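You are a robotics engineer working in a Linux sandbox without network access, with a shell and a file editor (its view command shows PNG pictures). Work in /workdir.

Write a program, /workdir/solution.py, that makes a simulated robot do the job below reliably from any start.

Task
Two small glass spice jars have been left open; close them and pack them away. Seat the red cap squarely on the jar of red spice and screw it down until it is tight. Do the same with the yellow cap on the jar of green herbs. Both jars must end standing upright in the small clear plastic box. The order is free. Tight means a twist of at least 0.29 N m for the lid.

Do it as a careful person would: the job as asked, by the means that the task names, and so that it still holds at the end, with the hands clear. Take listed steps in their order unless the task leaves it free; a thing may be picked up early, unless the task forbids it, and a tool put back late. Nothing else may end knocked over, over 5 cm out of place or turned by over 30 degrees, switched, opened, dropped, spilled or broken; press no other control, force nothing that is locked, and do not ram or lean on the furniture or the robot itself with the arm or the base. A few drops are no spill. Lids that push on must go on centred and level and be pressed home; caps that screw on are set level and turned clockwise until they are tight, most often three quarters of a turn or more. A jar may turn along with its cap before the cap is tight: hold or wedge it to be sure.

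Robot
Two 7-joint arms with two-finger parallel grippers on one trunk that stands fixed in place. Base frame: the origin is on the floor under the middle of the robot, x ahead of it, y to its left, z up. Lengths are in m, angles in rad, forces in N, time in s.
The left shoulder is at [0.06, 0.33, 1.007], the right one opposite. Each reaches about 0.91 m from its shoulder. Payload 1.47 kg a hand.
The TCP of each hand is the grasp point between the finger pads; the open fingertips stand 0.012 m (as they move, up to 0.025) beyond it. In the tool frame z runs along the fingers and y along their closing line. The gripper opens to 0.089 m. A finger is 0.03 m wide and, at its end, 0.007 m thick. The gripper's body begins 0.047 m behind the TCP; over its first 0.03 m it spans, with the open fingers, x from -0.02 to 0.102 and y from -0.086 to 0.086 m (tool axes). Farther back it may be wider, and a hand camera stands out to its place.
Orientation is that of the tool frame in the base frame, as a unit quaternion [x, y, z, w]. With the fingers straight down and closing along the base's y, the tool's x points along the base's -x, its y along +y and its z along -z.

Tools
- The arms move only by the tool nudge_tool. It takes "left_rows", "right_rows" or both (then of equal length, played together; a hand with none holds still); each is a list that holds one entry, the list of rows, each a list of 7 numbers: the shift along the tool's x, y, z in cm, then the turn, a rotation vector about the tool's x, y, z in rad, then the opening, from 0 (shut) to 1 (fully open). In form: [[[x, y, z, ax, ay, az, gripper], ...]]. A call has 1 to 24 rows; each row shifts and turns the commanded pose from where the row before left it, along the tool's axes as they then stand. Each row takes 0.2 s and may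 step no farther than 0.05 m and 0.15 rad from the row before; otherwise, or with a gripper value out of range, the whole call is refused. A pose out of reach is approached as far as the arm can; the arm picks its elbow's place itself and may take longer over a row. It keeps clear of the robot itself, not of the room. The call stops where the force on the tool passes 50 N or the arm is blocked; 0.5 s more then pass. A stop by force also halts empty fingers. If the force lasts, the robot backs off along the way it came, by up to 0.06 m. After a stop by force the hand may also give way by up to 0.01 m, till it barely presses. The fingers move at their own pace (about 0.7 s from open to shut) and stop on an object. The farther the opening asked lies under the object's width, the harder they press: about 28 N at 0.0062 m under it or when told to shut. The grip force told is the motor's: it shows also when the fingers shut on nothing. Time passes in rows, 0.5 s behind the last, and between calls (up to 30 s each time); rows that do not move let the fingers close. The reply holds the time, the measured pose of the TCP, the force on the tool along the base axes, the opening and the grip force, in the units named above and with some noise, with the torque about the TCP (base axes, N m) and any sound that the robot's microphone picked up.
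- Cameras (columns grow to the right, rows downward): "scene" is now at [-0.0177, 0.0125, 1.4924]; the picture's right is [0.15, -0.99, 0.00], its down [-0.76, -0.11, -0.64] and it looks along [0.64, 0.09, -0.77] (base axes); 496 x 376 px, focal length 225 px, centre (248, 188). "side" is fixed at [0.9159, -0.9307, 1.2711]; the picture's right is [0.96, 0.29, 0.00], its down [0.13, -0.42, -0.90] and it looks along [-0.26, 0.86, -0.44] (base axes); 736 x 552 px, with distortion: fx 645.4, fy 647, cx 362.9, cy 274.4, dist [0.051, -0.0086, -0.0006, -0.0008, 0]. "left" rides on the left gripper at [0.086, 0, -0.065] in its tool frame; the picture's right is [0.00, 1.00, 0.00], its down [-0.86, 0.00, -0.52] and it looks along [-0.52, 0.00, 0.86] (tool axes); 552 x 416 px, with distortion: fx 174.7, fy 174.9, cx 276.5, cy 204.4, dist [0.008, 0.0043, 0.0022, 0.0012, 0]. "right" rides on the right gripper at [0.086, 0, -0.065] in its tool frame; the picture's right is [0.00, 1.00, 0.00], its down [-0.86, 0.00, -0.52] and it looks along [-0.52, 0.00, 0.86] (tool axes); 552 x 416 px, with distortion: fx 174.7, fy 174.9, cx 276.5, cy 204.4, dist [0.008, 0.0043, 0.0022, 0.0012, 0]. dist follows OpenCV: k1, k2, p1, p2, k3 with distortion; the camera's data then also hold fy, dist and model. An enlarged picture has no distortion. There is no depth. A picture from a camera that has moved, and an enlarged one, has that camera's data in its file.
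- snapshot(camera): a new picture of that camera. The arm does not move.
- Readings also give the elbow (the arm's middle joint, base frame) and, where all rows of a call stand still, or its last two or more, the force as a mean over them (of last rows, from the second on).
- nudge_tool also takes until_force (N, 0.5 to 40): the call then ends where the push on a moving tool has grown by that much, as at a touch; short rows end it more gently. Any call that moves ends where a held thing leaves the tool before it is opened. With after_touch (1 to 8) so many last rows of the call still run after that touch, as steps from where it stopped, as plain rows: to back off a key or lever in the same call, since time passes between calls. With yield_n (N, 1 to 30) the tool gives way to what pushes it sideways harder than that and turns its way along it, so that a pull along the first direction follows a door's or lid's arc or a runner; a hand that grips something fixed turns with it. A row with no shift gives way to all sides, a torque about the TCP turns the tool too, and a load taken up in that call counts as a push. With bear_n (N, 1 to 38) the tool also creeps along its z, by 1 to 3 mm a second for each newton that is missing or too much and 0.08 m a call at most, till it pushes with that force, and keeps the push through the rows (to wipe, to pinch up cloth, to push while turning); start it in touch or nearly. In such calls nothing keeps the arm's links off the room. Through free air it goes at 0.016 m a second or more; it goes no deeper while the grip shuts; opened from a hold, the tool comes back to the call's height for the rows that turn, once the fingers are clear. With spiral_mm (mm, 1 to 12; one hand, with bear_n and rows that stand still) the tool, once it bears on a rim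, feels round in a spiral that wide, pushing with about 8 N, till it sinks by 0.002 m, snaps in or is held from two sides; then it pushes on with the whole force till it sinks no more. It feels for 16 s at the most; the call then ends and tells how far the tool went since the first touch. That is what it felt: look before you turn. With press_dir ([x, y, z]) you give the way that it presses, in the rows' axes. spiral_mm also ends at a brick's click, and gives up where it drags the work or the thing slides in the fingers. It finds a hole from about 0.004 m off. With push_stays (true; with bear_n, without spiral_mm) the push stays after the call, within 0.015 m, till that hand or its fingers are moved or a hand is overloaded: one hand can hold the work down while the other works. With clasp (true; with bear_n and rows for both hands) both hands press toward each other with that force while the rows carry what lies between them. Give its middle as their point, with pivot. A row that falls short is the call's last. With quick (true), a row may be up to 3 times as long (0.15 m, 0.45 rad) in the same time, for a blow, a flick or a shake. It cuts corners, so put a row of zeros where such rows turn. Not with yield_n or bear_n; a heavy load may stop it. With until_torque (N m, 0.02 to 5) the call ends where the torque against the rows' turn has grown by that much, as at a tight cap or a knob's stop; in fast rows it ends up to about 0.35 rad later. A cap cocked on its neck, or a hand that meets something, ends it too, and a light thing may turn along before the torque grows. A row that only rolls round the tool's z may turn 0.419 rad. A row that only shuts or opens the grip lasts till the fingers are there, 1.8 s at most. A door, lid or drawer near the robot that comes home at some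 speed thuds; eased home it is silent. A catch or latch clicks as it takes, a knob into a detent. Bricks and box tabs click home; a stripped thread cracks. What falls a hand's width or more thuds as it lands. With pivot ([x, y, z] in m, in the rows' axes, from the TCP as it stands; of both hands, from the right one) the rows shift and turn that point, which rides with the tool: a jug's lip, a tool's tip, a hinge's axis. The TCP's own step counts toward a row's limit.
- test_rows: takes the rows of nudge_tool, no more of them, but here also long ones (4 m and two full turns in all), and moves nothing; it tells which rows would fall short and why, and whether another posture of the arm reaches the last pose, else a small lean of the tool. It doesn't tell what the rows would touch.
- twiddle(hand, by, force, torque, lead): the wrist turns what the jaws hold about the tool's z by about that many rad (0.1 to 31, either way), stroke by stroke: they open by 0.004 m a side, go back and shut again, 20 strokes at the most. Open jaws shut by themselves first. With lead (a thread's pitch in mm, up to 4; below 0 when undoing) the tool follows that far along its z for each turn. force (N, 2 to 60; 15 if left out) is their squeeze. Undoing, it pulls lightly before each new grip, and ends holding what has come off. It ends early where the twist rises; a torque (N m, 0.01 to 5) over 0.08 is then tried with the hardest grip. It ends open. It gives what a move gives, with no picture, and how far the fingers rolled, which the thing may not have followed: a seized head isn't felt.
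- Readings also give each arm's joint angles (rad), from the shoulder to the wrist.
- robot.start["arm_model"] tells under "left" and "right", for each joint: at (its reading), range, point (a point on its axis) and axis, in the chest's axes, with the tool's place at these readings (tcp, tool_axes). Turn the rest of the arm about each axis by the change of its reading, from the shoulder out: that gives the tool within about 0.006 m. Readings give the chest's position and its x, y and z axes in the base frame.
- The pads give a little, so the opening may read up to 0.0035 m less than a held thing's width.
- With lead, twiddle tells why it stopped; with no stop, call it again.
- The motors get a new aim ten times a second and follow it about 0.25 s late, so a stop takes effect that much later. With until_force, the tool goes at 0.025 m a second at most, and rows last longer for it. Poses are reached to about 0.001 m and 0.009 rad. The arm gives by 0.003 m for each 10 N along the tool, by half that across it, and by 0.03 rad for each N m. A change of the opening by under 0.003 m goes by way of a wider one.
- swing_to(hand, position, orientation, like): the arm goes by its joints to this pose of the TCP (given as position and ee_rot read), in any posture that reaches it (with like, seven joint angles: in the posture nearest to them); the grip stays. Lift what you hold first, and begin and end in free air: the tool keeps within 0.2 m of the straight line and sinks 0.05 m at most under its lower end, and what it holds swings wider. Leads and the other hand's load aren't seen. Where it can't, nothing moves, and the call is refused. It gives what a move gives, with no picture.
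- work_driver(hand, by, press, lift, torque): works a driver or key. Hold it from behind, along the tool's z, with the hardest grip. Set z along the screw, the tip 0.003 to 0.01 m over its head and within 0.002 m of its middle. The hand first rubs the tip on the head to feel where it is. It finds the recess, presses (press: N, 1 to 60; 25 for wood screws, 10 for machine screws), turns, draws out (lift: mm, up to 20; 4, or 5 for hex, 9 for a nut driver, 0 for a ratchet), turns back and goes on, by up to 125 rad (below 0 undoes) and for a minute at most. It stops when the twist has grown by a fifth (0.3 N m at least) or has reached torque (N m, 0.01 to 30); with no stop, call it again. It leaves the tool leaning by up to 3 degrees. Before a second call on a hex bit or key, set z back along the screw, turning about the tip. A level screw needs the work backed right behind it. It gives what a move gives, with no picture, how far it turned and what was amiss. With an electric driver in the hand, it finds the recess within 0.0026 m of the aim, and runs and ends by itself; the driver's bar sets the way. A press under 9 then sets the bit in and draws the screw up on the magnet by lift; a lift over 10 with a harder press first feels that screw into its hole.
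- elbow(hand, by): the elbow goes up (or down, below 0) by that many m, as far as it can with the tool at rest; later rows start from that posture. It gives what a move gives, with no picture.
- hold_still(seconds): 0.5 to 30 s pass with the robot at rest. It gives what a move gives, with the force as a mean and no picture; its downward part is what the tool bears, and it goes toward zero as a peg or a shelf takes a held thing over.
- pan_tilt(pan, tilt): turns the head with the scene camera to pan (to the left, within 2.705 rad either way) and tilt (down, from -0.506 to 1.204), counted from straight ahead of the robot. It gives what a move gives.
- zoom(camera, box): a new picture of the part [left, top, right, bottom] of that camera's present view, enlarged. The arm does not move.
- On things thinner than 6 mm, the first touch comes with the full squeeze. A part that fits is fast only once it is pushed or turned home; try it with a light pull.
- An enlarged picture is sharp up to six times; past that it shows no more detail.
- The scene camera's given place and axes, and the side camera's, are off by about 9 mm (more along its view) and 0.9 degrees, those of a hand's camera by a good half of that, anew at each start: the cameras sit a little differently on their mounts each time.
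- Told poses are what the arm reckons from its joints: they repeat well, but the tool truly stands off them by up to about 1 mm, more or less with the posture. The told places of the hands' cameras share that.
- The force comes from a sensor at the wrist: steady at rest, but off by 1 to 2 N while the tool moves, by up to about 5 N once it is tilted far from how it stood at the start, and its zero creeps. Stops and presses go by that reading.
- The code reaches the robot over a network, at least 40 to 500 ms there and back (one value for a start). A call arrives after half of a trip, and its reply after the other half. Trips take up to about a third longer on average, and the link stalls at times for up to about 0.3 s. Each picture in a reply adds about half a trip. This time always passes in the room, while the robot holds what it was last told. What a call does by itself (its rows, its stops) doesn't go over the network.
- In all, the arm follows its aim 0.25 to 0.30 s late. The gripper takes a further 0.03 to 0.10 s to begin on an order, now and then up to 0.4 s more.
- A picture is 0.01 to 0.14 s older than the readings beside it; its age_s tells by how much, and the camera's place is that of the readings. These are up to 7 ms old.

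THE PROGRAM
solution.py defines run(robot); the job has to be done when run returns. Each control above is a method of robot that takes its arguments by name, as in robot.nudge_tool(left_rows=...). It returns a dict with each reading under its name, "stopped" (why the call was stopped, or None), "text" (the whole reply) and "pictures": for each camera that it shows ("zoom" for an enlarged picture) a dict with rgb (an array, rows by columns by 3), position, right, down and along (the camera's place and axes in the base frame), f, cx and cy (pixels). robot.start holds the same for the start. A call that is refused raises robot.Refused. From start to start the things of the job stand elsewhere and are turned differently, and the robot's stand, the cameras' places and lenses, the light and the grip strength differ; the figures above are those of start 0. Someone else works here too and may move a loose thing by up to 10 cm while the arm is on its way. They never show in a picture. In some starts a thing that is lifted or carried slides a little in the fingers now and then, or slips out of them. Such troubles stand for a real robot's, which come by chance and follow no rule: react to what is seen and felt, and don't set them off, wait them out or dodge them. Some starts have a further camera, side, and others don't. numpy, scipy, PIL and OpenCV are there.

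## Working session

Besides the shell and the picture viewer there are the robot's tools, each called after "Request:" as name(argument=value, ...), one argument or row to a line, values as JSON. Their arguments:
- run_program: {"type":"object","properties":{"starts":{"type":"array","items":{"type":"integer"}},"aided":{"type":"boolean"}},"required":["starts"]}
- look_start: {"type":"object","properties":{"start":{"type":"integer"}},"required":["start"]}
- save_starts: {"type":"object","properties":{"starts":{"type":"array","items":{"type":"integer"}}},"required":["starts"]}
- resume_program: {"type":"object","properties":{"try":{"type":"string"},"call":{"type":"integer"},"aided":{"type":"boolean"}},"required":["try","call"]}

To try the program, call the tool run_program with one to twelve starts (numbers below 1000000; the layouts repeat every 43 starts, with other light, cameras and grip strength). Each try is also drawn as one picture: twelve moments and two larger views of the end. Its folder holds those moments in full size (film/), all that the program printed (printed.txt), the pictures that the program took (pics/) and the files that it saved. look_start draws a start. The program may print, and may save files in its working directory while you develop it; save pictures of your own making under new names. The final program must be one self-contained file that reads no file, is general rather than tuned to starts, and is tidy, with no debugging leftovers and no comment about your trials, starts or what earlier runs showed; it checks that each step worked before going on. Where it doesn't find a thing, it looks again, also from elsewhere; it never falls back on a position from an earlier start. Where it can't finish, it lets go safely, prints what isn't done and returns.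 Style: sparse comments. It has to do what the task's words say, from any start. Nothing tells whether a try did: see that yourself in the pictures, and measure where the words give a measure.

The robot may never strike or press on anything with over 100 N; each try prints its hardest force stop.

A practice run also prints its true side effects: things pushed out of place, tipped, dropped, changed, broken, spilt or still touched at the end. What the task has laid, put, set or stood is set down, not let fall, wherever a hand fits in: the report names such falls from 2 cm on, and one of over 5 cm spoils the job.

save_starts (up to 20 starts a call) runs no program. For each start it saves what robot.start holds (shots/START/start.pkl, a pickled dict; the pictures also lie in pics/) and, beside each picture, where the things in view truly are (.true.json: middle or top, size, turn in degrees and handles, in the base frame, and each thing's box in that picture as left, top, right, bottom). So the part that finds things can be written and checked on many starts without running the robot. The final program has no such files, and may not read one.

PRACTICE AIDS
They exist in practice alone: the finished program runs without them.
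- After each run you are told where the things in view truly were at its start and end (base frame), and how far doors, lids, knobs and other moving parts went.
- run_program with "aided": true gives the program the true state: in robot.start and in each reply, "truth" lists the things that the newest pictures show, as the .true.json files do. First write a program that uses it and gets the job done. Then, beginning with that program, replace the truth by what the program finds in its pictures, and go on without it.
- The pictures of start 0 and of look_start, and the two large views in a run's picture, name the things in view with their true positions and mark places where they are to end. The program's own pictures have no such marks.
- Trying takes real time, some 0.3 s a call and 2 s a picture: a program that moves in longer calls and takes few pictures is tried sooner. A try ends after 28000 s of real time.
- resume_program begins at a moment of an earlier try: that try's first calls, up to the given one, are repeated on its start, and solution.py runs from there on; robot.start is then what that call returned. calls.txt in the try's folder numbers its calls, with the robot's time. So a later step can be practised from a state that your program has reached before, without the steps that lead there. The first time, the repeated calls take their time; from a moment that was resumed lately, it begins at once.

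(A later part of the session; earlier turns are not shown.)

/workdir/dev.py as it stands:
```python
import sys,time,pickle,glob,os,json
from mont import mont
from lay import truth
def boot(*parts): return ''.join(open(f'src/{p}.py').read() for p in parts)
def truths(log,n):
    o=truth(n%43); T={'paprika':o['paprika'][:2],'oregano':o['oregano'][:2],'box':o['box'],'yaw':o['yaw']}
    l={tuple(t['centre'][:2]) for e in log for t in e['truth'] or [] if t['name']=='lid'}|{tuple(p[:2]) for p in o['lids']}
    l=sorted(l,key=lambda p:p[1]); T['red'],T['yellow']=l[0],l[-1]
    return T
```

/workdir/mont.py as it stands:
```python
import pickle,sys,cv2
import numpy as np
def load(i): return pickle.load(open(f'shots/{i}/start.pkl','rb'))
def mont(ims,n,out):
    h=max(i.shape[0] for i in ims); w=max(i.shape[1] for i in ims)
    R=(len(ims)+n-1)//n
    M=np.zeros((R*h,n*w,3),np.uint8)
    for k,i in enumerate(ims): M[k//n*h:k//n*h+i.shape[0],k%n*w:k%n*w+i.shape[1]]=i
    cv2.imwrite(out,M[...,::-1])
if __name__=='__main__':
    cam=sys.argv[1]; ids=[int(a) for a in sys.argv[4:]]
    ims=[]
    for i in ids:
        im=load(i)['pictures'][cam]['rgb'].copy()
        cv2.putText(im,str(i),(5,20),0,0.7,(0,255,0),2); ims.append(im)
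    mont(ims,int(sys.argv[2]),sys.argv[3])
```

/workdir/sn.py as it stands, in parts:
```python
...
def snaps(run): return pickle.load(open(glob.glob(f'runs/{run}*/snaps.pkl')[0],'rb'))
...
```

```bash
cd /workdir && cat src/f_job.py src/x_log.py mk.sh sn.py
```

```text
HOLD_PITCH, HOLD_HEIGHT, HOLD_DEPTH = 0.175, 0.049, 0.009
CAP_GRIP, HOVER, SEATED, STROKE = 0.0265, 0.139, 0.088, 0.6
JAR_GRIP, BOX_BASE = 0.08, 0.004
TIGHT, ENOUGH = 0.40, 0.33
WIDE, LOOSE = 0.066, 0.053


def raised(pose, height):
    return pose[0] + height * UP, pose[1]


def holding(place, azimuth):
    """The way in to a level grip on a jar that leaves its neck free."""
    p, R = place + HOLD_HEIGHT * UP - HOLD_DEPTH * heading(azimuth), facing(azimuth, HOLD_PITCH)
    return [(p - back * heading(azimuth) + up * UP, R) for back, up in ((0.10, 0.13), (0.055, 0.02), (0, 0))]


def grasping(point, R):
    """The way in to a grip on that point."""
    return [(point - back * R[:, 2] + up * UP, R) for back, up in ((0.08, 0.07), (0.055, 0.0), (0, 0))]


def over(place, height, azimuth):
    return place + height * UP, facing(azimuth, DOWN)


class Job:
    def __init__(self, robot):
        self.link = Link(robot)
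        self.arms = left, right = Arm(self.link, "left"), Arm(self.link, "right")
        left.other, right.other = right, left
        self.jars, self.box = [Jar("spice", Cap("red")), Jar("herbs", Cap("yellow"))], Box()
        self.scout = Scout(self.link, self.arms, [*self.jars, *(jar.cap for jar in self.jars), self.box])
        self.planner = self.scout.planner

    room = property(lambda self: self.scout.room)

    def take(self, arm, thing, plan, opening):
        """Go in along the plan's first three poses, looking at each, and grip. Gives how far off the thing stood."""
        planned = thing.p
        self.scout.park(arm.other) if arm.other.opening else None
        arm.grip(opening)
        plan = self.planner.travel(arm, plan)
        for k, (p, R) in enumerate(plan.poses[:3]):
            arm.move(p + thing.p - planned, R, step=0.012, until_force=8 if k == 2 else None)
            if not thing.confirm([self.scout.view(arm)]) or np.linalg.norm(thing.p - planned) > 0.02:
                raise Failed(f"the {thing.name} is not where it was")
        arm.move(p + thing.p - planned, R)
        arm.grip(0.0)
        if not 0.034 < arm.width < 0.046:
            raise Failed(f"the grip on the {thing.name} reads {arm.width:.3f} m")
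        thing.p = thing.p - R[:, 1] * ((thing.p - arm.p) @ R[:, 1])
        return plan

    def lift(self, arm, thing):
        arm.load, thing.p = Load(thing, arm.here, (thing.p, thing.R)), None

    def carry(self, arm, poses):
        for p, R in poses:
            arm.move(p, R, step=0.015)
            if arm.width < 0.03:
                raise Failed(f"the {arm.load.thing.name} slipped out of the {arm.side} hand")

    def set_down(self, arm, floor):
        """Lower the load until it stands, at about that height."""
        foot = arm.load.pose(*arm.here)[0]
        if not arm.lower(foot[2] - floor + 0.01) or arm.width < 0.03:
            raise Failed(f"the {arm.load.thing.name} did not come to stand")
        foot = arm.load.pose(*arm.here)[0]
        if foot[2] > floor + 0.02:
            raise Failed(f"the {arm.load.thing.name} met something on its way down")
        arm.load.thing.p, arm.load.thing.R, arm.load = np.append(foot[:2], floor), np.eye(3), None

    def capping_plans(self, capper, jar, azimuth, other=None):
        """Ways to fetch the cap, if it is not on yet, and to work it over the jar."""
        cap, station = jar.cap, jar.p
        work = [over(station, HOVER, azimuth)] + [over(station, SEATED + CAP_GRIP, azimuth + a) for a in (0, -STROKE, STROKE, 0)]
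        loose = [(hand_balls(LOOSE), (jar, cap))] * 6
        work.append(over(station, 0.19, azimuth))
        if jar.capped:
            return self.planner.plans(capper, [work[-1:] + work], loose[:1] + loose, other=other)
        paths, liking = [], []
        for pick, side, height in lattice(COMPASS, [0, -0.8, 0.8, -1.6, 1.6], [0.045, HOVER, 0.19]):
            beside = station + 0.09 * heading(azimuth + side)
            paths.append(grasping(*over(cap.p, CAP_GRIP, pick)) + [
                over(cap.p, height, pick), over(beside, height, azimuth), over(beside, max(height, HOVER), azimuth), *work])
            liking.append(-2 * height - 0.03 * abs(wrap(pick - azimuth)) - np.linalg.norm(beside - cap.p))
        wide, shut = (hand_balls(WIDE), (cap,)), (hand_balls(2 * CAP_R), (cap,))
        load = Load(cap, over(cap.p, CAP_GRIP, 0), (cap.p, cap.R))
        laden = np.vstack([shut[0], load.balls()]), (cap,)
        return self.planner.plans(capper, paths, [wide] * 3 + [shut, laden, laden] + loose, liking, other)

    def stations(self, jar):
        """Holders and places for the jar to be capped at, the handiest first."""
        shifts = [np.zeros(3)] + [far * heading(a) for far in (0.035, 0.07, 0.12) for a in COMPASS]
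        places = jar.p + np.array(shifts)
        room = self.room.standing_room(places, [jar])
        options = []
        for holder in self.arms:
            for place, shift, free in zip(places, shifts, room):
                reach = np.linalg.norm((place - holder.other.shoulder)[:2])
                cost = 6 * np.linalg.norm(shift) + ramp(reach, 0.665, 0.72) + 0.2 * shift.any() + 0.3 * ramp(free, 0.09, 0.04)
                if not jar.capped:
                    cost += 0.7 * ramp(np.linalg.norm(place - jar.cap.p), 0.09, 0.055)
                    reach = max(reach, np.linalg.norm((jar.cap.p - holder.other.shoulder)[:2]))
                if reach < 0.72 and (free > 0.04 or not shift.any()):
                    options.append((cost + 0.2 * reach, holder, place))
        return [option[1:] for option in sorted(options, key=lambda option: option[0])]

    def arrange(self, jar):
        """Choose who holds the jar, from which side and where, so that the other hand can cap it."""
        home, best = jar.p, (0.0, None, None)
        wide, shut = hand_balls(OPEN), hand_balls(2 * JAR_R)
        laden = np.vstack([shut, Load(jar, raised(holding(home, 0)[2], -0.004), (home, jar.R)).balls()])
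        hands = [(wide, ()), (wide, ()), (wide, (jar,)), (laden, (jar,)), (wide, (jar,)), (wide, (jar,))]
        for rank, (holder, station) in enumerate(self.stations(jar)[:14]):
            azimuths = bearing(home - holder.shoulder) + np.linspace(-2, 2, 21)
            paths = [holding(home, a) + holding(station, a)[::-1] for a in azimuths]
            plans = self.planner.plans(holder, paths, hands)
            jar.p = station
            for index in list(dict.fromkeys(plan.index for plan in plans))[:3]:
                alike = [plan for plan in plans if plan.index == index]
                other = holder.shape(alike[0].postures[3], shut)
                cappings = self.capping_plans(holder.other, jar, azimuths[index], other)
                ease = min(alike[0].ease, cappings[0].ease) if cappings else 0
                best = max(best, (ease, holder, alike), key=lambda option: option[0])
                if best[0] > 0.5:
                    break
            jar.p = home
            if best[0] > 0.5 - 0.05 * rank:
                break
        if not best[0]:
            raise Blocked(f"there is no room to cap the {jar.name}")
        return best[1:]

    def close(self, jar):
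        for arm in self.arms:
            self.scout.park(arm)
        holder, plans = self.arrange(jar)
        capper = holder.other
        plan = self.take(holder, jar, plans, OPEN)
        azimuth, shift = bearing(holder.R[:, 2]), plan.poses[3][0] - plan.poses[2][0]
        if shift.any():
            self.lift(holder, jar)
            start = raised(holder.here, 0.005)
            self.carry(holder, [start, (start[0] + shift, start[1])])
            self.set_down(holder, self.room.level)
        self.room.update()
        plans = self.capping_plans(capper, jar, azimuth)
        if jar.capped:
            capper.grip(LOOSE)
            self.planner.travel(capper, plans)
            capper.move(*over(jar.p, SEATED + CAP_GRIP, azimuth), step=0.01, until_force=8)
            capper.grip(0.0)
        else:
            plan = self.take(capper, jar.cap, plans, WIDE)
            self.lift(capper, jar.cap)
            self.carry(capper, [(capper.p * [1, 1, 0] + plan.poses[3][0] * UP, capper.R)] + plan.poses[4:7])
            self.seat(capper, jar)
        self.screw(capper, jar, azimuth)
        capper.grip(WIDE)
        capper.move(*over(jar.p, 0.19, azimuth))
        self.inspect(holder, jar)
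        self.scout.park(capper)
        holder.grip(OPEN)
        for pose in holding(jar.p, azimuth)[1::-1]:
            holder.move(*pose)
        self.scout.park(holder)

    def seat(self, capper, jar):
        load = capper.load
        load.refit(capper, [self.scout.view(arm, loads=True) for arm in self.arms])
        axes = load.pose(*capper.here)[1]
        level = turn(np.cross(axes[:, 2], UP)) @ axes
        capper.move(*load.tool(jar.p + (JAR_H + 0.006) * UP, level), step=0.005)

        def height():
            return load.pose(*capper.here)[0][2] - jar.p[2]

        capper.lower(height() - SEATED + 0.008, 2.5)
        if height() > SEATED + 0.005:
            capper.follow([capper.here] * 6, bear_n=6, spiral_mm=6)
        if abs(height() - SEATED) > 0.005 or capper.width < 0.03:
            raise Failed(f"the {jar.cap.name} did not go on")
        jar.p = np.append(load.pose(*capper.here)[0][:2], jar.p[2])
        jar.wear_cap(True)
        capper.load = None

    def wind(self, arm, axis, angle, **options):
        """Turn the hand clockwise about the vertical through the axis."""
        p, R = arm.here
        n = int(angle / 0.1) + 1
        spins = [turn(-angle * k / n * UP) for k in range(1, n + 1)]
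        return arm.follow([(axis + spin @ (p - axis), spin @ R) for spin in spins], **options)

    def screw(self, capper, jar, azimuth):
        def left_to_turn():
            return wrap(bearing(capper.R[:, 0]) - azimuth) + STROKE

        rest, turned = capper.twist(), 0.0
        for _ in range(14):
            before, twist = left_to_turn(), 0.0
            self.wind(capper, jar.p, before, bear_n=5, until_torque=0.12)
            twist = most = capper.twist() - rest
            while twist < TIGHT and left_to_turn() > 0.02:
                self.wind(capper, jar.p, np.clip(0.5 * (TIGHT - twist), 0.02, min(0.1, left_to_turn())))
                twist = capper.twist() - rest
                most = max(most, twist)
            turned += before - left_to_turn()
            if most > ENOUGH:
                return
            capper.grip(LOOSE)
            capper.move(*over(jar.p, SEATED + CAP_GRIP, azimuth + STROKE))
            rest = capper.twist()
            capper.grip(0.0)
            if not 0.034 < capper.width < 0.043:
                raise Failed(f"the grip on the {jar.cap.name} reads {capper.width:.3f} m")
        raise Failed(f"the {jar.cap.name} does not get tight")

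    def inspect(self, holder, jar):
        jar.tight = True

    def slots(self):
        """Free places in the box, and how good they are: the far end is best filled first."""
        along = self.box.R[:, 0] * np.sign(self.box.R[:, 0] @ (self.box.p - self.scout.nearest(self.box.p).shoulder))
        taken = [(jar.p - self.box.p) @ along for jar in self.jars if jar.packed]
        offsets = [(0.036, 0.0), (0.027, -0.03), (0.018, -0.15), (-0.036, -0.3), (-0.027, -0.33), (-0.018, -0.45)]
        if taken:
            offsets = [(o, 4 * abs(o - taken[0])) for o, _ in offsets if abs(o - taken[0]) > 0.05]
        return [(self.box.p + o * along + BOX_BASE * UP, liking) for o, liking in offsets]

    def deliveries(self, load, tool, targets, clear):
        """Paths that bring the load to a target: low at first, then up to the clear height, over and down."""
        start, axes = load.pose(*tool)
        paths, likings = [], []
        for target, liking in targets:
            away = (start - target) * [1, 1, 0]
            for spin, near in lattice([0, -0.5, 0.5, -1.0, 1.0], [0.14, 0.2, 1.0]):
                turned = turn(spin * UP) @ axes
                rise = target * [1, 1, 0] + away * min(1, near / (np.linalg.norm(away) + 1e-6))
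                low, high = max(start[2], self.room.level + 0.02) * UP, (self.room.level + clear) * UP
                feet = [(start * [1, 1, 0] + low, axes), (rise + low, axes if near == 1 else turned),
                        (rise + high, axes if near == 1 else turned), (target * [1, 1, 0] + high, turned), (target, turned)]
                path = [load.tool(*foot) for foot in feet]
                paths.append(path + grasping(*path[-1])[1::-1])
                likings.append(liking - 0.05 * abs(spin) - 0.5 * np.linalg.norm((rise - target)[:2]))
        thing = load.thing
        shut, loose = hand_balls(2 * thing.radius), hand_balls(LOOSE)
        laden = np.vstack([shut, load.balls()])
        return paths, [(hand, (thing,)) for hand in (shut, laden, laden, laden, loose, loose, loose)], likings

    def moving_plans(self, thing, targets, clear):
        """An arm, and its ways to grip a standing thing and to set it on one of the targets."""
        best, wide = (-np.inf, None, None), (hand_balls(WIDE), (thing,))
        for arm in sorted(self.arms, key=lambda arm: np.linalg.norm(arm.shoulder - targets[0][0])):
            for rank, pitch in enumerate((DOWN, 1.15, 0.85, 0.6, 0.42, 0.28)):
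                paths, likings = [], []
                for azimuth in bearing(thing.p - arm.shoulder) + COMPASS:
                    way_in = grasping(thing.p + JAR_GRIP * UP, facing(azimuth, pitch))
                    load = Load(thing, way_in[-1], (thing.p, turn(azimuth * UP)))
                    ways, hands, liking = self.deliveries(load, way_in[-1], targets, clear)
                    paths, likings = paths + [way_in + way for way in ways], likings + liking
                plans = self.planner.plans(arm, paths, [wide] * 3 + hands, likings)
                if plans:
                    merit = plans[0].ease + likings[plans[0].index] - max(likings)
                    best = max(best, (merit, arm, plans), key=lambda option: option[0])
                if best[0] > 0.4 - 0.05 * rank:
                    return best[1:]
        if best[1] is None:
            raise Blocked(f"there is no way to move the {thing.name}")
        return best[1:]

    def pack(self, jar):
        box = self.box
        views = self.scout.look_at(self.scout.nearest(box.p), box.p, 0, 1.1, 0.3)
        if not box.confirm(views):
            raise Failed("the box is not where it was")
        self.room.update()
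        arm, plans = self.moving_plans(jar, self.slots(), BOX_H + 0.025)
        planned, seen = jar.p, box.p
        plan = self.take(arm, jar, plans, WIDE)
        offset = arm.p - plan.poses[2][0] - (jar.p - planned)
        self.lift(arm, jar)
        poses = [(p + offset, R) for p, R in plan.poses[3:]]
        self.carry(arm, [(poses[0][0] + arm.load.pose(*arm.here)[0] - planned, poses[0][1])] + poses[1:3])
        for pose in (poses[3], poses[3]):
            if not box.confirm([self.scout.view(arm)] + views) or np.linalg.norm(box.p - seen) > 0.015:
                raise Failed("the box is not where it was")
            self.carry(arm, [(pose[0] + box.p - seen, pose[1])])
        self.carry(arm, [(poses[4][0] + box.p - seen + 0.02 * UP, poses[4][1])])
        self.set_down(arm, self.room.level + BOX_BASE)
        arm.grip(LOOSE)
        for pose in grasping(*arm.here)[1::-1]:
            arm.move(*pose, step=0.01)
        jar.packed = jar.confirm([self.scout.view(arm)])

    def work(self):
        self.scout.survey()
        missing = [thing for thing in self.scout.things if thing.p is None]
        if missing:
            self.scout.seek(missing, None)
        for jar in self.jars:
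            self.close(jar)
            self.pack(jar)
        for arm in self.arms:
            self.scout.park(arm)


def run(robot):
    Job(robot).work()


# ---- development logging ----
import time, traceback, pickle
np.set_printoptions(precision=1, suppress=True, linewidth=200)
DEV = dict(n=0, truth={}, link=None, snaps=[])
def say(*a):
    with open('log.txt', 'a') as f: print(f"[{DEV['link'].last['t']:5.0f} #{DEV['n']}]", *a, file=f)
_call = Link.call
def call(self, name, **k):
    DEV['link'] = self; DEV['n'] += 1
    r = _call(self, name, **k)
    if r.get('truth'): DEV['truth'] = r['truth']
    if name == 'snapshot':
        arms = DEV['job'].arms
        DEV['snaps'].append(dict(t=self.last['t'], side=k['camera'], pic=r['pictures'][k['camera']], truth=r.get('truth'), tag=DEV.get('tag'),
            state={a.side: (a.q, a.width, a.p, a.R, a.mount, a.cast) for a in arms}, level=DEV['job'].room.level))
    extra = [l for l in r['text'].split('\n') if l and not any(l.startswith(x) for x in ('t:', 'left_', 'right_', 'chest', 'head', 'truth')) and 'allow a turn' not in l and 'changed by as much' not in l and name != 'snapshot']
    if extra: say('   text', name, [e[:170] for e in extra])
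    return r
Link.call = call
def true_of(thing, near):
    key = {'jar of spice': 'paprika', 'jar of herbs': 'oregano', 'box': 'food box'}.get(thing.name, 'lid')
    c = [t for t in DEV['truth'] if t['name'].startswith(key)]
    c.sort(key=lambda t: np.linalg.norm(np.array(t.get('centre', t.get('top'))) - near))
    return c[0] if c else None
def err(thing, p, R=np.eye(3)):
    t = true_of(thing, p)
    if t is None: return 'no truth'
    if 'top' in t: return f"{(p - t['top'])[:2] * 1000} yaw {(np.degrees(bearing(R[:, 0])) - t['yaw'] + 90) % 180 - 90:.1f}"
    h = CAP_H if isinstance(thing, Cap) else JAR_H
    return f"{(p + R[:, 2] * h / 2 - t['centre']) * 1000} tilt {t['tilt']}/{np.degrees(np.arccos(min(R[2, 2], 1))):.0f}"
_settle = settle
def settle(*a):
    r = _settle(*a); DEV['fit'] = r; return r
def wrap_(cls, name, after=None, before=None):
    f = getattr(cls, name)
    def g(self, *a, **k):
        t = time.process_time()
        if before: before(self, *a, **k)
        r = f(self, *a, **k)
        if after:
            m = after(self, r, *a, **k)
            if m: say(name, m, f'({time.process_time() - t:.0f}s)' if time.process_time() - t > 2 else '')
        return r
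    setattr(cls, name, g)
wrap_(Thing, 'confirm', lambda s, r, v: f"{s.name} {r} fit {DEV['fit'][1]:.2f} err {err(s, s.p, s.R)}")
CHEAT = True
if CHEAT:
    _confirm = Thing.confirm
    def confirm(self, views):
        p0, R0 = self.p, self.R
        r = _confirm(self, views); t = true_of(self, p0)
        DEV['snaps'][-1]['tag'] = ('confirm', self.name, getattr(self, 'capped', False), p0)
        if t is None: return r
        q = np.array(t.get('centre', t.get('top')))
        self.p = np.array([*q[:2], p0[2]])
        if 'top' in t: self.R = turn(np.radians(t['yaw']) * UP)
        return True
    Thing.confirm = confirm
    _refit = Load.refit
    def refit(self, arm, views):
        p0, R0 = self.p, self.R
        for e in DEV['snaps'][-len(views):]: e['tag'] = ('refit', self.thing.name, arm.side, p0, R0)
        try: _refit(self, arm, views)
        except Failed as e: say(e)
        self.p, self.R = p0, R0
    Load.refit = refit
wrap_(Thing, 'find', lambda s, r, v, room: f"{s.name} {r} {np.round(s.p, 3).tolist() if r else ''}" if not r or len(v) < 8 else '')
wrap_(Load, 'refit', lambda s, r, arm, v: f"{s.thing.name} x {DEV['fit'][0] * [1000, 1000, 57.3]} fit {DEV['fit'][1]:.2f} err {err(s.thing, *s.pose(*arm.here))}")
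wrap_(Job, 'arrange', lambda s, r, jar: f"{jar.name} holder {r[0].side} az {np.degrees(bearing(r[1][0].poses[2][1][:, 2])):.0f} shift {(r[1][0].poses[3][0] - r[1][0].poses[2][0]) * 1000} ease {r[1][0].ease:.2f}")
wrap_(Job, 'moving_plans', lambda s, r, th, *a: f"{r[0].side} pitch {np.degrees(np.arcsin(-r[1][0].poses[2][1][2, 2])):.0f} ease {r[1][0].ease:.2f}")
wrap_(Job, 'take', lambda s, r, arm, th, *a: f"{th.name} ease {r.ease:.2f} w {arm.width} F {arm.reading('gripper_force')} force {arm.reading('force')} err {err(th, th.p)}")
wrap_(Job, 'seat', lambda s, r, c, jar: f"z {(c.p[2] - jar.p[2] - CAP_GRIP) * 1000:.1f} force {c.reading('force')} err {err(jar, jar.p)}")
wrap_(Job, 'set_down', lambda s, r, arm, f: f"z {(arm.p[2] - f) * 1000:.1f} force {arm.reading('force')}")
TW = []
def yaws(s):
    out = []
    for key in (('lid',), ('paprika', 'oregano')):
        c = [t for t in DEV['truth'] if t['name'].startswith(key) and np.linalg.norm(t['centre'][:2] - s.p[:2]) < 0.02]
        out.append(f"{c[0]['yaw']:.0f}" if c else '?')
    return '(' + ','.join(out) + ')'
def _tw(s, r): TW.append(f"{np.degrees(bearing(s.R[:, 0])):.0f}:{r:.2f}" + yaws(s) + (f"/{np.linalg.norm(s.reading('force')[:2]):.0f}N" if np.linalg.norm(s.reading('force')[:2]) > 5 else ''))
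wrap_(Arm, 'twist', _tw)
wrap_(Job, 'screw', lambda s, r, c, jar, az: f"z {(c.p[2] - jar.p[2] - CAP_GRIP) * 1000:.1f} " + ' '.join(TW), before=lambda *a: TW.clear())
wrap_(Scout, 'survey', lambda s, r: f"level {s.room.level:.4f}")
wrap_(Scout, 'look_at', lambda s, r, arm, *a: '' if r else f'{arm.side} FAILED {a}')
_init = Job.__init__
def init(self, robot):
    _init(self, robot); DEV['job'] = self; DEV['link'] = self.link
Job.__init__ = init
_run = run
def run(robot):
    try:
        _run(robot)
    except Exception:
        say('ABORT', traceback.format_exc(limit=-3)); print(traceback.format_exc(limit=0))
    say('cpu', round(time.process_time()))
    pickle.dump(DEV['snaps'], open('snaps.pkl', 'wb'))
#!/bin/sh
cd /workdir
P="src/a_kin.py src/b_arm.py src/c1_view.py src/c2_find.py src/c3_room.py src/d_plan.py src/e_look.py src/f_job.py"
if [ "$1" = final ]; then cat $P > solution.py; else cat $P src/x_log.py > solution.py; fi
python3 -m py_compile solution.py && wc -l solution.py
"""sn.py RUN ncols idx... : montage of a run's snapshots with the true outlines"""
from dev import *
exec(boot('a_kin','b_arm','c1_view','c2_find'))
START=pickle.load(open('shots/0/start.pkl','rb'))
def snaps(run): return pickle.load(open(glob.glob(f'runs/{run}*/snaps.pkl')[0],'rb'))
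CH={s:Chain(START,s) for s in ('left','right')}
def mkview(e,masked=True):
    own=[]
    for s,(q,w,p,R,m,c) in e['state'].items():
        h=hand_balls(w); own.append((h[:,:3]@R.T+p,h[:,3]))
    st=e['state'][e['side']]
    v=View(e['pic'],e['side'],st[4],own if masked else ())
    if st[5] is not None: v.cast=st[5]
    return v
if __name__=='__main__':
    S=snaps(sys.argv[1]); ims=[]; print(len(S))
    for k in map(int,sys.argv[3:]):
        e=S[k]; v=mkview(e); im=v.rgb.copy(); im[v.open<0.5]=im[v.open<0.5]*0.8+[0,0,40]; im=im.astype(np.uint8)
        for t in e['truth'] or []:
            if t['name']=='lid': c=drum(CAP_R,-0.009,0.009)
            elif t['name'].endswith('jar'): c=np.vstack([drum(JAR_R,-0.05,0.017),ring(0.0168,0.05)])
            else: continue
            if os.environ.get('NO'): continue
            for x,y in v.project(c+t['centre'])[::2]: cv2.circle(im,(int(x*16),int(y*16)),10,(0,255,255),-1,16,4)
        cv2.putText(im,f"{k%len(S)} {e['side']} {e['t']}",(5,20),0,0.6,(0,255,0),2); ims.append(im)
    mont(ims,int(sys.argv[2]),'v/a.png')
```

```bash
cd /workdir && cat fake.py t11.py; ls; ls runs runs/014_start36; cat runs/014_start36/log.txt | head -150
```

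```text
"""Kinematic stand-in for the robot, with rooms drawn from the layouts, to test planning only."""
from dev import *
exec(boot('a_kin','b_arm','c1_view','c2_find','c3_room','d_plan','e_look','f_job'))
np.set_printoptions(precision=2,suppress=True,linewidth=200)
CACHE=pickle.load(open('cache.pkl','rb')) if not os.path.exists('T.pkl') else None
if CACHE: pickle.dump({k:v[3] for k,v in CACHE.items()},open('T.pkl','wb'))
TT=pickle.load(open('T.pkl','rb'))
class Fake:
    class Refused(Exception): pass
    def __init__(s,n):
        s.start=pickle.load(open(f'shots/{n}/start.pkl','rb')); s.st=dict(s.start); s.C={k:Chain(s.start,k) for k in ('left','right')}; s.moved=0; s.calls=0
    def put(s,h,q):
        p,R=s.C[h].pose(q); s.moved+=np.abs(q-s.st[h+'_joint angles']).max(); s.calls+=1
        s.st.update({h+'_joint angles':q,h+'_position':p[0],h+'_ee_rot':Rotation.from_matrix(R[0]).as_quat(),'stopped':None}); return s.st
    def swing_to(s,hand,position,orientation,like): return s.put(hand,np.array(like))
    def nudge_tool(s,left_rows=None,right_rows=None,**k):
        h='left' if left_rows else 'right'; q=np.array(s.st[h+'_joint angles']); p,R=(a[0] for a in s.C[h].pose(q))
        for r in (left_rows or right_rows)[0]:
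            p=p+R@r[:3]/100; R=R@turn(r[3:6]); q=s.C[h].solve(q,p,R)[0][0]
        s.st[h+'_gripper_width']=max(r[6]*OPEN,0.041)
        return s.put(h,q)
def layout(n):
    if n in TT: T=dict(TT[n])
    else:
        o=truth(n)
        if len(o['lids'])<2: o['lids']=truth(52)['lids']
        T=dict(paprika=o['paprika'][:2],oregano=o['oregano'][:2],box=o['box'],yaw=o['yaw'],red=o['lids'][0][:2],yellow=o['lids'][1][:2])
    return {k:np.array(v,float) for k,v in T.items()}
def build(n,jiggle=None):
    T=layout(n); job=Job(Fake(n)); room=job.room
    u=unit(T['red']-T['yellow']); a=round(bearing(u)/(np.pi/4))*np.pi/4; u=heading(a)[:2]; v=heading(a+np.pi/2)[:2]
    plate=T['yellow']-0.045*u+0.31*v
    U,V=(room.grid[...,:2]-plate)@u,(room.grid[...,:2]-plate)@v
    room.edge=np.minimum.reduce([V+0.40,U+0.173,0.38-V,1.55-U])
    d=np.hypot(U,V); dl=np.hypot(U-0.315,V+0.005)
    H=np.maximum.reduce([(d<0.14)*np.clip(0.05+1.2*(0.14-d),0,0.16),(dl<0.13)*(0.02+0.4*(0.13-dl)),0.16*((U>0.59)&(V>-0.115)|(V>0.15)|(U<-0.19)&(V>-0.4)&(room.grid[...,0]>0.2)&(abs(a)>1.5))])
    room.field=(ndimage.distance_transform_edt(np.arange(30)>=np.round(H[::2,::2,None]*100))-0.5)*0.01
    room.update=lambda:None
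    th=dict(zip(('paprika','oregano','red','yellow','box'),room.things))
    for k,t in th.items(): t.p=np.array([*T[k],0.76])
    job.box.R=turn(np.radians(T['yaw'])*UP)
    if jiggle is not None:
        rng=np.random.default_rng(jiggle*100+n); k=list(th)[rng.integers(4)]; t=th[k]
        for _ in range(100):
            p=t.p+rng.uniform(0.05,0.1)*heading(rng.uniform(0,6.28))
            if room.standing_room(p[None],[t])[0]>0.04: t.p=p; break
        job.jig=k
    return job
Thing.confirm=lambda s,v:True
Scout.view=lambda *a,**k:None
def _lower(s,depth,force=0): s.move(s.p-(depth-0.01)*UP); return True
Arm.lower=_lower
def _seat(s,capper,jar,*a): capper.move(capper.p-(HOVER-SEATED-CAP_GRIP)*UP); jar.wear_cap(True); capper.load=None
Job.seat=_seat
Job.screw=lambda *a:None
def _insp(s,h,jar): jar.tight=True
Job.inspect=_insp
Load.refit=lambda *a:None
OUT=[]
def wrap_(cls,name,after):
    f=getattr(cls,name)
    def g(s,*a,**k):
        r=f(s,*a,**k); OUT.append(after(s,r,*a,**k)); return r
    setattr(cls,name,g)
wrap_(Job,'arrange',lambda s,r,jar:f"H{r[0].side[0]} az{np.degrees(bearing(r[1][0].poses[2][1][:,2])):.0f} s{np.linalg.norm(r[1][0].poses[3][0]-r[1][0].poses[2][0])*1000:.0f}")
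wrap_(Job,'take',lambda s,r,arm,th,*a:f"{r.ease:.2f}")
wrap_(Job,'moving_plans',lambda s,r,*a:f"P{r[0].side[0]}{np.degrees(np.arcsin(np.clip(-r[1][0].poses[2][1][2,2],-1,1))):.0f}")
def trial(a):
    n,j=a; job=build(n,j); OUT.clear(); t=time.process_time()
    try:
        for jar in job.jars: job.close(jar); job.pack(jar); OUT.append('|')
        for arm in job.arms: job.scout.park(arm)
    except Failed as e:
        import traceback; OUT.append(f'FAILED {e} '+'>'.join(f.name for f in traceback.extract_tb(e.__traceback__) if f.name not in('g','trial')))
    return f"{n:2d} {getattr(job,'jig','')} {' '.join(OUT)} {time.process_time()-t:.0f}s"
if __name__=='__main__':
    from multiprocessing import Pool
    j=None if sys.argv[1]=='-' else int(sys.argv[1])
    with Pool(2) as p:
        for r in p.imap(trial,[(int(n),j) for n in sys.argv[2:] or range(43)]): print(r,flush=True)
from dev import *
exec(boot('a_kin','b_arm','c1_view','c2_find','c3_room'))
_settle=settle; FIT=[]
def settle(*a):
    r=_settle(*a); FIT.append(round(float(r[1]),2)); return r
np.set_printoptions(precision=2,suppress=True,linewidth=200)
C=pickle.load(open('cache.pkl','rb'))
ims=[]
for n,(log,m,l,T) in C.items():
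    V=[View(e['pic'],e['side'],m[e['side']],e['shapes']) for e in log]
    for s in ('left','right'):
        c=np.median([v.cast for v in V if v.side==s],0)
        for v in V:
            if v.side==s: v.cast=c
    r,y=Cap('red'),Cap('yellow'); th=dict(red=r,yellow=y,paprika=Jar('spice',r),oregano=Jar('herbs',y),box=Box())
    t0=time.time(); room=Room(l,list(th.values()))
    for v in V: room.carve(v)
    room.update(); t1=time.time(); out=''
    for k,t in th.items():
        FIT.clear(); out+=f' {k} '+(str(np.round((t.p[:2]-T[k])*1000,1)) +f'{FIT}' if t.find(V,room) else f'NONE{FIT}')
    t2=time.time(); room.update(); t3=time.time()
    print(n,out,np.array([t1-t0,t2-t1,t3-t2]))
    im=cv2.applyColorMap((room.tops*15).astype(np.uint8),cv2.COLORMAP_JET)[...,::-1].copy(); im[room.tops==0]=40
    im[(room.edge[::2,::2]>0)&(room.tops==0)]=(130,90,60); im[room.known[::2,::2]]=255
    ims.append(cv2.resize(im[::-1,::-1],None,fx=2.5,fy=2.5,interpolation=0))
mont(ims,3,'v/a.png')
T.pkl
__pycache__
cache.pkl
dev.py
fake.py
geo.py
lay.py
mk.sh
mont.py
pics
pm.py
runs
shots
sn.py
solution.py
src
start0
t1.py
t10.py
t11.py
t12.py
t2.py
t3.py
t4.py
t5.py
t6.py
t7.py
t8.py
t9.py
tab.py
v
runs:
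004_start13
005_start0
006_start6
007_start6
008_start6
009_start0
009_start1
010_start12
010_start13
010_start20
010_start25
010_start27
010_start3
010_start33
010_start39
011_start6
012_start6
013_start6
014_start0
014_start1
014_start27
014_start36

runs/014_start36:
calls.txt
film
film.png
log.txt
pics
printed.txt
snaps.pkl
solution.py
[   59 #37] survey level 0.7595 (18s)
[   78 #39] arrange jar of spice holder left az -53 shift [-103.9   60.     0. ] ease 0.65 (3s)
[   86 #44] confirm jar of spice True fit 0.33 err [ 4.  -1.  -0.5] tilt 0/0 
[   89 #46] confirm jar of spice True fit 0.42 err [ 4.5 -1.1 -0.5] tilt 0/0 
[   92 #48] confirm jar of spice True fit 0.33 err [-0.8 -1.6 -0.5] tilt 0/0 
[   95 #50] take jar of spice ease 0.65 w 0.0425 F 28.0 force [-0.5  0.3  1. ] err [ 0.1  0.1 -0.5] tilt 0/0 
[  100 #53] set_down z 49.1 force [-0.4 -0.1  0.5] 
[  109 #58] confirm red cap True fit 0.74 err [ 1.7 -0.4 -0.5] tilt 0/0 
[  111 #60] confirm red cap True fit 0.78 err [ 0.8 -0.6 -0.5] tilt 0/0 
[  114 #62] confirm red cap True fit 0.79 err [ 0.8 -0.5 -0.5] tilt 0/0 
[  117 #64] take red cap ease 1.00 w 0.0391 F 27.3 force [-0.2 -0.1  0.2] err [-0.9  0.  -0.5] tilt 0/0 
[  124 #70] refit red cap x [  1.3   3.4 -18.1] fit 0.35 err [-0.4 -0.6 -0.7] tilt 1/1 
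[  128 #72] seat z 88.3 force [-0.4 -0.2  0.6] err [-0.6 -0.5 -0.5] tilt 0/0 
[  176 #98]    text nudge_tool ['stopped in row 4 (right hand): the torque grew by the amount asked; the commanded pose is now the measured one']
[  196 #119] screw z 83.6 -52:0.02(-38,89) -87:0.01(-72,89) -18:0.01(-72,89) -87:0.05(-141,89) -18:0.02(-141,89) -87:0.04(151,89) -18:0.02(151,89) -87:0.05(83,89) -18:0.01(83,89) -28:-0.16(72,89) -33:0.25(67,89) -38:0.29(63,88) -41:0.34(60,88) -43:0.39(58,88) -44:0.40(56,88) -45:0.40(55,88) -47:0.39(54,88) -48:0.40(53,88) -49:0.38(52,88) -50:0.42(51,88) 
[  214 #130] confirm box True fit 0.66 err [-0.9 -0.8] yaw -0.7 
[  214 #130] moving_plans right pitch 66 ease 0.62 (3s)
[  222 #134] confirm jar of spice True fit 0.55 err [ 1.1 -1.  -0.5] tilt 0/0 
[  224 #136] confirm jar of spice True fit 0.47 err [ 0.8 -1.3 -0.5] tilt 0/0 
[  227 #138] confirm jar of spice True fit 0.59 err [ 0.9 -2.6 -0.5] tilt 0/0 
[  230 #140] take jar of spice ease 0.62 w 0.0428 F 27.8 force [-0.4  0.   0. ] err [ 1.1 -0.2 -0.5] tilt 0/0 
[  236 #144] confirm box True fit 0.61 err [-0.7 -0.2] yaw -1.1 
[  240 #146] confirm box True fit 0.72 err [-0.5 -1. ] yaw -0.5 
[  246 #149] set_down z 81.0 force [-0.1 -0.1  0.4] 
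[  251 #153] confirm jar of spice True fit 0.53 err [ 1.   0.1 -0.5] tilt 0/0 
[  254 #154] arrange jar of herbs holder right az 105 shift [0. 0. 0.] ease 1.00 (5s)
[  265 #159] confirm jar of herbs True fit 0.63 err [ 2.6  0.6 -0.5] tilt 0/0 
[  268 #161] confirm jar of herbs True fit 0.71 err [ 0.4  0.6 -0.5] tilt 0/0 
[  272 #163] confirm jar of herbs True fit 0.64 err [ 1.6 -3.1 -0.5] tilt 0/0 
[  274 #165] take jar of herbs ease 1.00 w 0.0425 F 27.7 force [-0.1  0.1  0.2] err [ 0.4 -0.9 -0.5] tilt 0/0 
[  281 #170] confirm yellow cap True fit 0.79 err [-0.2  2.3 -0.5] tilt 0/0 
[  284 #172] confirm yellow cap True fit 0.83 err [-0.3  2.1 -0.5] tilt 0/0 
[  287 #174] confirm yellow cap True fit 0.83 err [ 0.2  1.2 -0.5] tilt 0/0 
[  290 #176] take yellow cap ease 0.74 w 0.0391 F 27.6 force [-0.7  0.3  0. ] err [-0.8 -0.4 -0.5] tilt 0/0 
[  301 #183] refit yellow cap x [-1.7  1.2 -1.1] fit 0.80 err [ 0.5  0.1 -0.7] tilt 0/0 
[  305 #185] seat z 89.0 force [-0.6  0.   0.6] err [-0.4  0.2 -0.5] tilt 0/0 
[  350 #211]    text nudge_tool ['stopped in row 3 (left hand): the torque grew by the amount asked; the commanded pose is now the measured one']
[  361 #222] screw z 84.4 105:0.02(120,173) 71:0.04(86,173) 139:0.01(86,173) 70:0.04(18,173) 139:0.01(18,173) 70:0.04(-51,173) 139:0.01(-51,173) 71:0.05(-119,173) 139:0.01(-119,173) 131:-0.15(-127,173) 126:0.28(-132,173) 122:0.32(-136,172) 120:0.39(-138,172) 119:0.40(-139,172) 117:0.43(-141,172) 
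[  377 #232] confirm box True fit 0.60 err [-1.1 -1.2] yaw -1.0 
[  377 #232] moving_plans right pitch 66 ease 0.32 (3s)
[  385 #237] confirm jar of herbs True fit 0.52 err [ 0.9 -1.4 -0.5] tilt 0/0 
[  388 #239] confirm jar of herbs True fit 0.63 err [ 1.1 -1.2 -0.5] tilt 0/0 
[  391 #241] confirm jar of herbs True fit 0.66 err [ 1.4 -1.1 -0.5] tilt 0/0 
[  394 #243] take jar of herbs ease 0.32 w 0.0428 F 27.7 force [-0.8  0.1  0.2] err [ 0.   0.  -0.5] tilt 0/0 
[  399 #247] confirm box True fit 0.60 err [-0.6 -1.1] yaw -0.6 
[  402 #249] confirm box True fit 0.61 err [-0.5  0. ] yaw -0.9 
[  408 #252] set_down z 79.8 force [-0.8 -0.1  0.3] 
[  414 #256] confirm jar of herbs True fit 0.54 err [ 1.7 -1.2 -0.5] tilt 0/0 
[  416 #257] cpu 42
```

View /workdir/runs/014_start36/film.png

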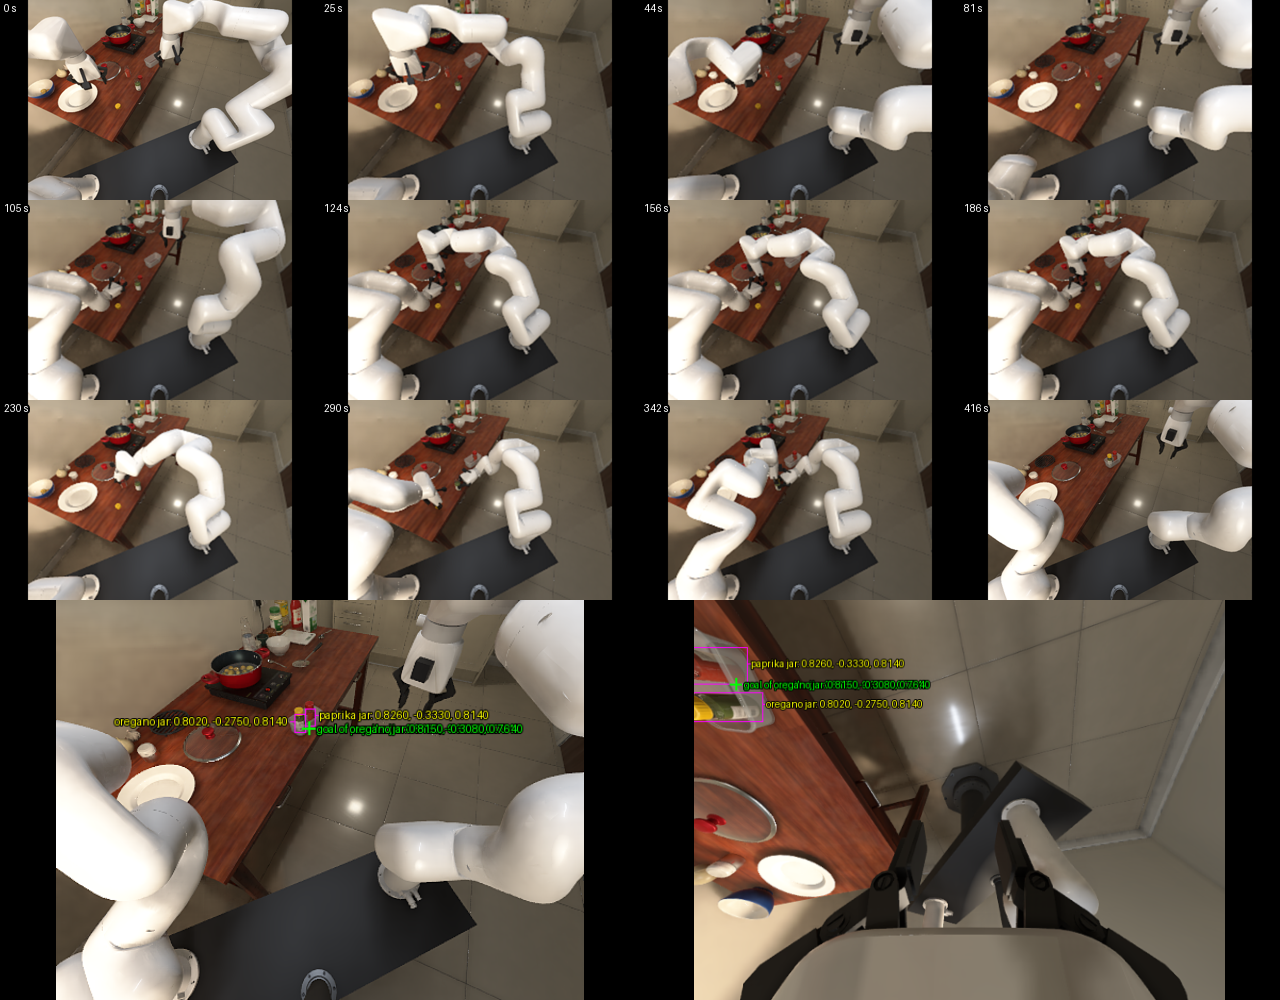

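```bash
cd /workdir && cat dev.py; python3 - <<'E'
import pickle,glob
import numpy as np
for f in sorted(glob.glob('runs/01[234]*/snaps.pkl')):
    S=pickle.load(open(f,'rb'))
    print(f,len(S),[(i,e['side'][0],e['tag'][0][0],e['tag'][1][-5:]) for i,e in enumerate(S) if e['tag']])
print(S[-1]['truth'])
E
```

```text
import sys,time,pickle,glob,os,json
from mont import mont
from lay import truth
def boot(*parts): return ''.join(open(f'src/{p}.py').read() for p in parts)
def truths(log,n):
    o=truth(n%43); T={'paprika':o['paprika'][:2],'oregano':o['oregano'][:2],'box':o['box'],'yaw':o['yaw']}
    l={tuple(t['centre'][:2]) for e in log for t in e['truth'] or [] if t['name']=='lid'}|{tuple(p[:2]) for p in o['lids']}
    l=sorted(l,key=lambda p:p[1]); T['red'],T['yellow']=l[0],l[-1]
    return T
runs/012_start6/snaps.pkl 14 []
runs/013_start6/snaps.pkl 22 [(10, 'l', 'c', 'spice'), (11, 'l', 'c', 'spice'), (12, 'l', 'c', 'spice'), (13, 'r', 'c', 'd cap'), (14, 'r', 'c', 'd cap'), (15, 'r', 'c', 'd cap'), (16, 'l', 'r', 'd cap'), (17, 'r', 'r', 'd cap'), (18, 'r', 'c', 'box'), (19, 'r', 'c', 'spice'), (20, 'r', 'c', 'spice'), (21, 'r', 'c', 'spice')]
runs/014_start0/snaps.pkl 18 [(10, 'l', 'c', 'spice'), (11, 'l', 'c', 'spice'), (12, 'l', 'c', 'spice'), (13, 'r', 'c', 'd cap'), (14, 'r', 'c', 'd cap'), (15, 'r', 'c', 'd cap'), (16, 'l', 'r', 'd cap'), (17, 'r', 'r', 'd cap')]
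runs/014_start1/snaps.pkl 9 []
runs/014_start27/snaps.pkl 25 [(10, 'r', 'c', 'spice'), (11, 'r', 'c', 'spice'), (12, 'r', 'c', 'spice'), (13, 'l', 'c', 'd cap'), (14, 'l', 'c', 'd cap'), (15, 'l', 'c', 'd cap'), (16, 'l', 'r', 'd cap'), (17, 'r', 'r', 'd cap'), (18, 'r', 'c', 'box'), (19, 'r', 'c', 'spice'), (20, 'r', 'c', 'spice'), (21, 'r', 'c', 'spice'), (22, 'r', 'c', 'box'), (23, 'r', 'c', 'box'), (24, 'r', 'c', 'spice')]
runs/014_start36/snaps.pkl 40 [(10, 'l', 'c', 'spice'), (11, 'l', 'c', 'spice'), (12, 'l', 'c', 'spice'), (13, 'r', 'c', 'd cap'), (14, 'r', 'c', 'd cap'), (15, 'r', 'c', 'd cap'), (16, 'l', 'r', 'd cap'), (17, 'r', 'r', 'd cap'), (18, 'r', 'c', 'box'), (19, 'r', 'c', 'spice'), (20, 'r', 'c', 'spice'), (21, 'r', 'c', 'spice'), (22, 'r', 'c', 'box'), (23, 'r', 'c', 'box'), (24, 'r', 'c', 'spice'), (25, 'r', 'c', 'herbs'), (26, 'r', 'c', 'herbs'), (27, 'r', 'c', 'herbs'), (28, 'l', 'c', 'w cap'), (29, 'l', 'c', 'w cap'), (30, 'l', 'c', 'w cap'), (31, 'l', 'r', 'w cap'), (32, 'r', 'r', 'w cap'), (33, 'r', 'c', 'box'), (34, 'r', 'c', 'herbs'), (35, 'r', 'c', 'herbs'), (36, 'r', 'c', 'herbs'), (37, 'r', 'c', 'box'), (38, 'r', 'c', 'box'), (39, 'r', 'c', 'herbs')]
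[{'name': 'paprika jar', 'centre': [0.826, -0.333, 0.814], 'size': [0.043, 0.043, 0.1], 'yaw': 88.0, 'tilt': 0, 'foot_top_z': [0.764, 0.864]}, {'name': 'oregano jar', 'centre': [0.802, -0.275, 0.814], 'size': [0.043, 0.043, 0.1], 'yaw': 174.0, 'tilt': 0, 'foot_top_z': [0.764, 0.864]}, {'name': 'food box', 'top': [0.815, -0.308, 0.764], 'size': [0.13, 0.058], 'yaw': -66.0}, {'name': 'lid', 'centre': [0.802, -0.275, 0.859], 'size': [0.039, 0.039, 0.018], 'yaw': -139.0, 'tilt': 0, 'foot_top_z': [0.85, 0.868]}, {'name': 'lid', 'centre': [0.826, -0.333, 0.858], 'size': [0.039, 0.039, 0.018], 'yaw': 51.0, 'tilt': 0, 'foot_top_z': [0.849, 0.867]}, {'name': 'food box', 'centre': [0.815, -0.308, 0.79], 'size': [0.162, 0.09, 0.061], 'yaw': -66.0, 'tilt': 0, 'foot_top_z': [0.76, 0.821]}, {'name': 'less heat key', 'centre': [1.036, -0.166, 0.822], 'handles': [[1.036, -0.166, 0.823]], 'moves': 'slides', 'axis': [0.0, 0.0, -1.0], 'now': -0.0, 'shut_open': [0.0, 0.002]}, {'name': 'more heat key', 'centre': [1.113, -0.244, 0.822], 'handles': [[1.113, -0.244, 0.823]], 'moves': 'slides', 'axis': [0.0, 0.0, -1.0], 'now': -0.0, 'shut_open': [0.0, 0.002]}, {'name': 'glass pan lid', 'centre': [0.873, 0.11, 0.796], 'size': [0.251, 0.251, 0.072], 'yaw': -15.0, 'tilt': 0, 'foot_top_z': [0.76, 0.831], 'handles': [[0.873, 0.11, 0.822]]}, {'name': 'hob power key', 'centre': [1.172, -0.304, 0.822], 'handles': [[1.172, -0.304, 0.823]], 'moves': 'slides', 'axis': [0.0, 0.0, -1.0], 'now': -0.0, 'shut_open': [0.0, 0.002]}, {'name': 'left table drawer', 'centre': [0.671, 0.035, 0.661], 'handles': [[0.528, -0.108, 0.672]], 'moves': 'slides', 'axis': [-0.71, -0.71, 0.0], 'now': 0.0, 'shut_open': [0.0, 0.32]}]
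```

```bash
cd /workdir && NO=1 python3 sn.py 013_start6 3 10 11 12 13 14 15 16 17 19 20 21 18
```

```text
22
```

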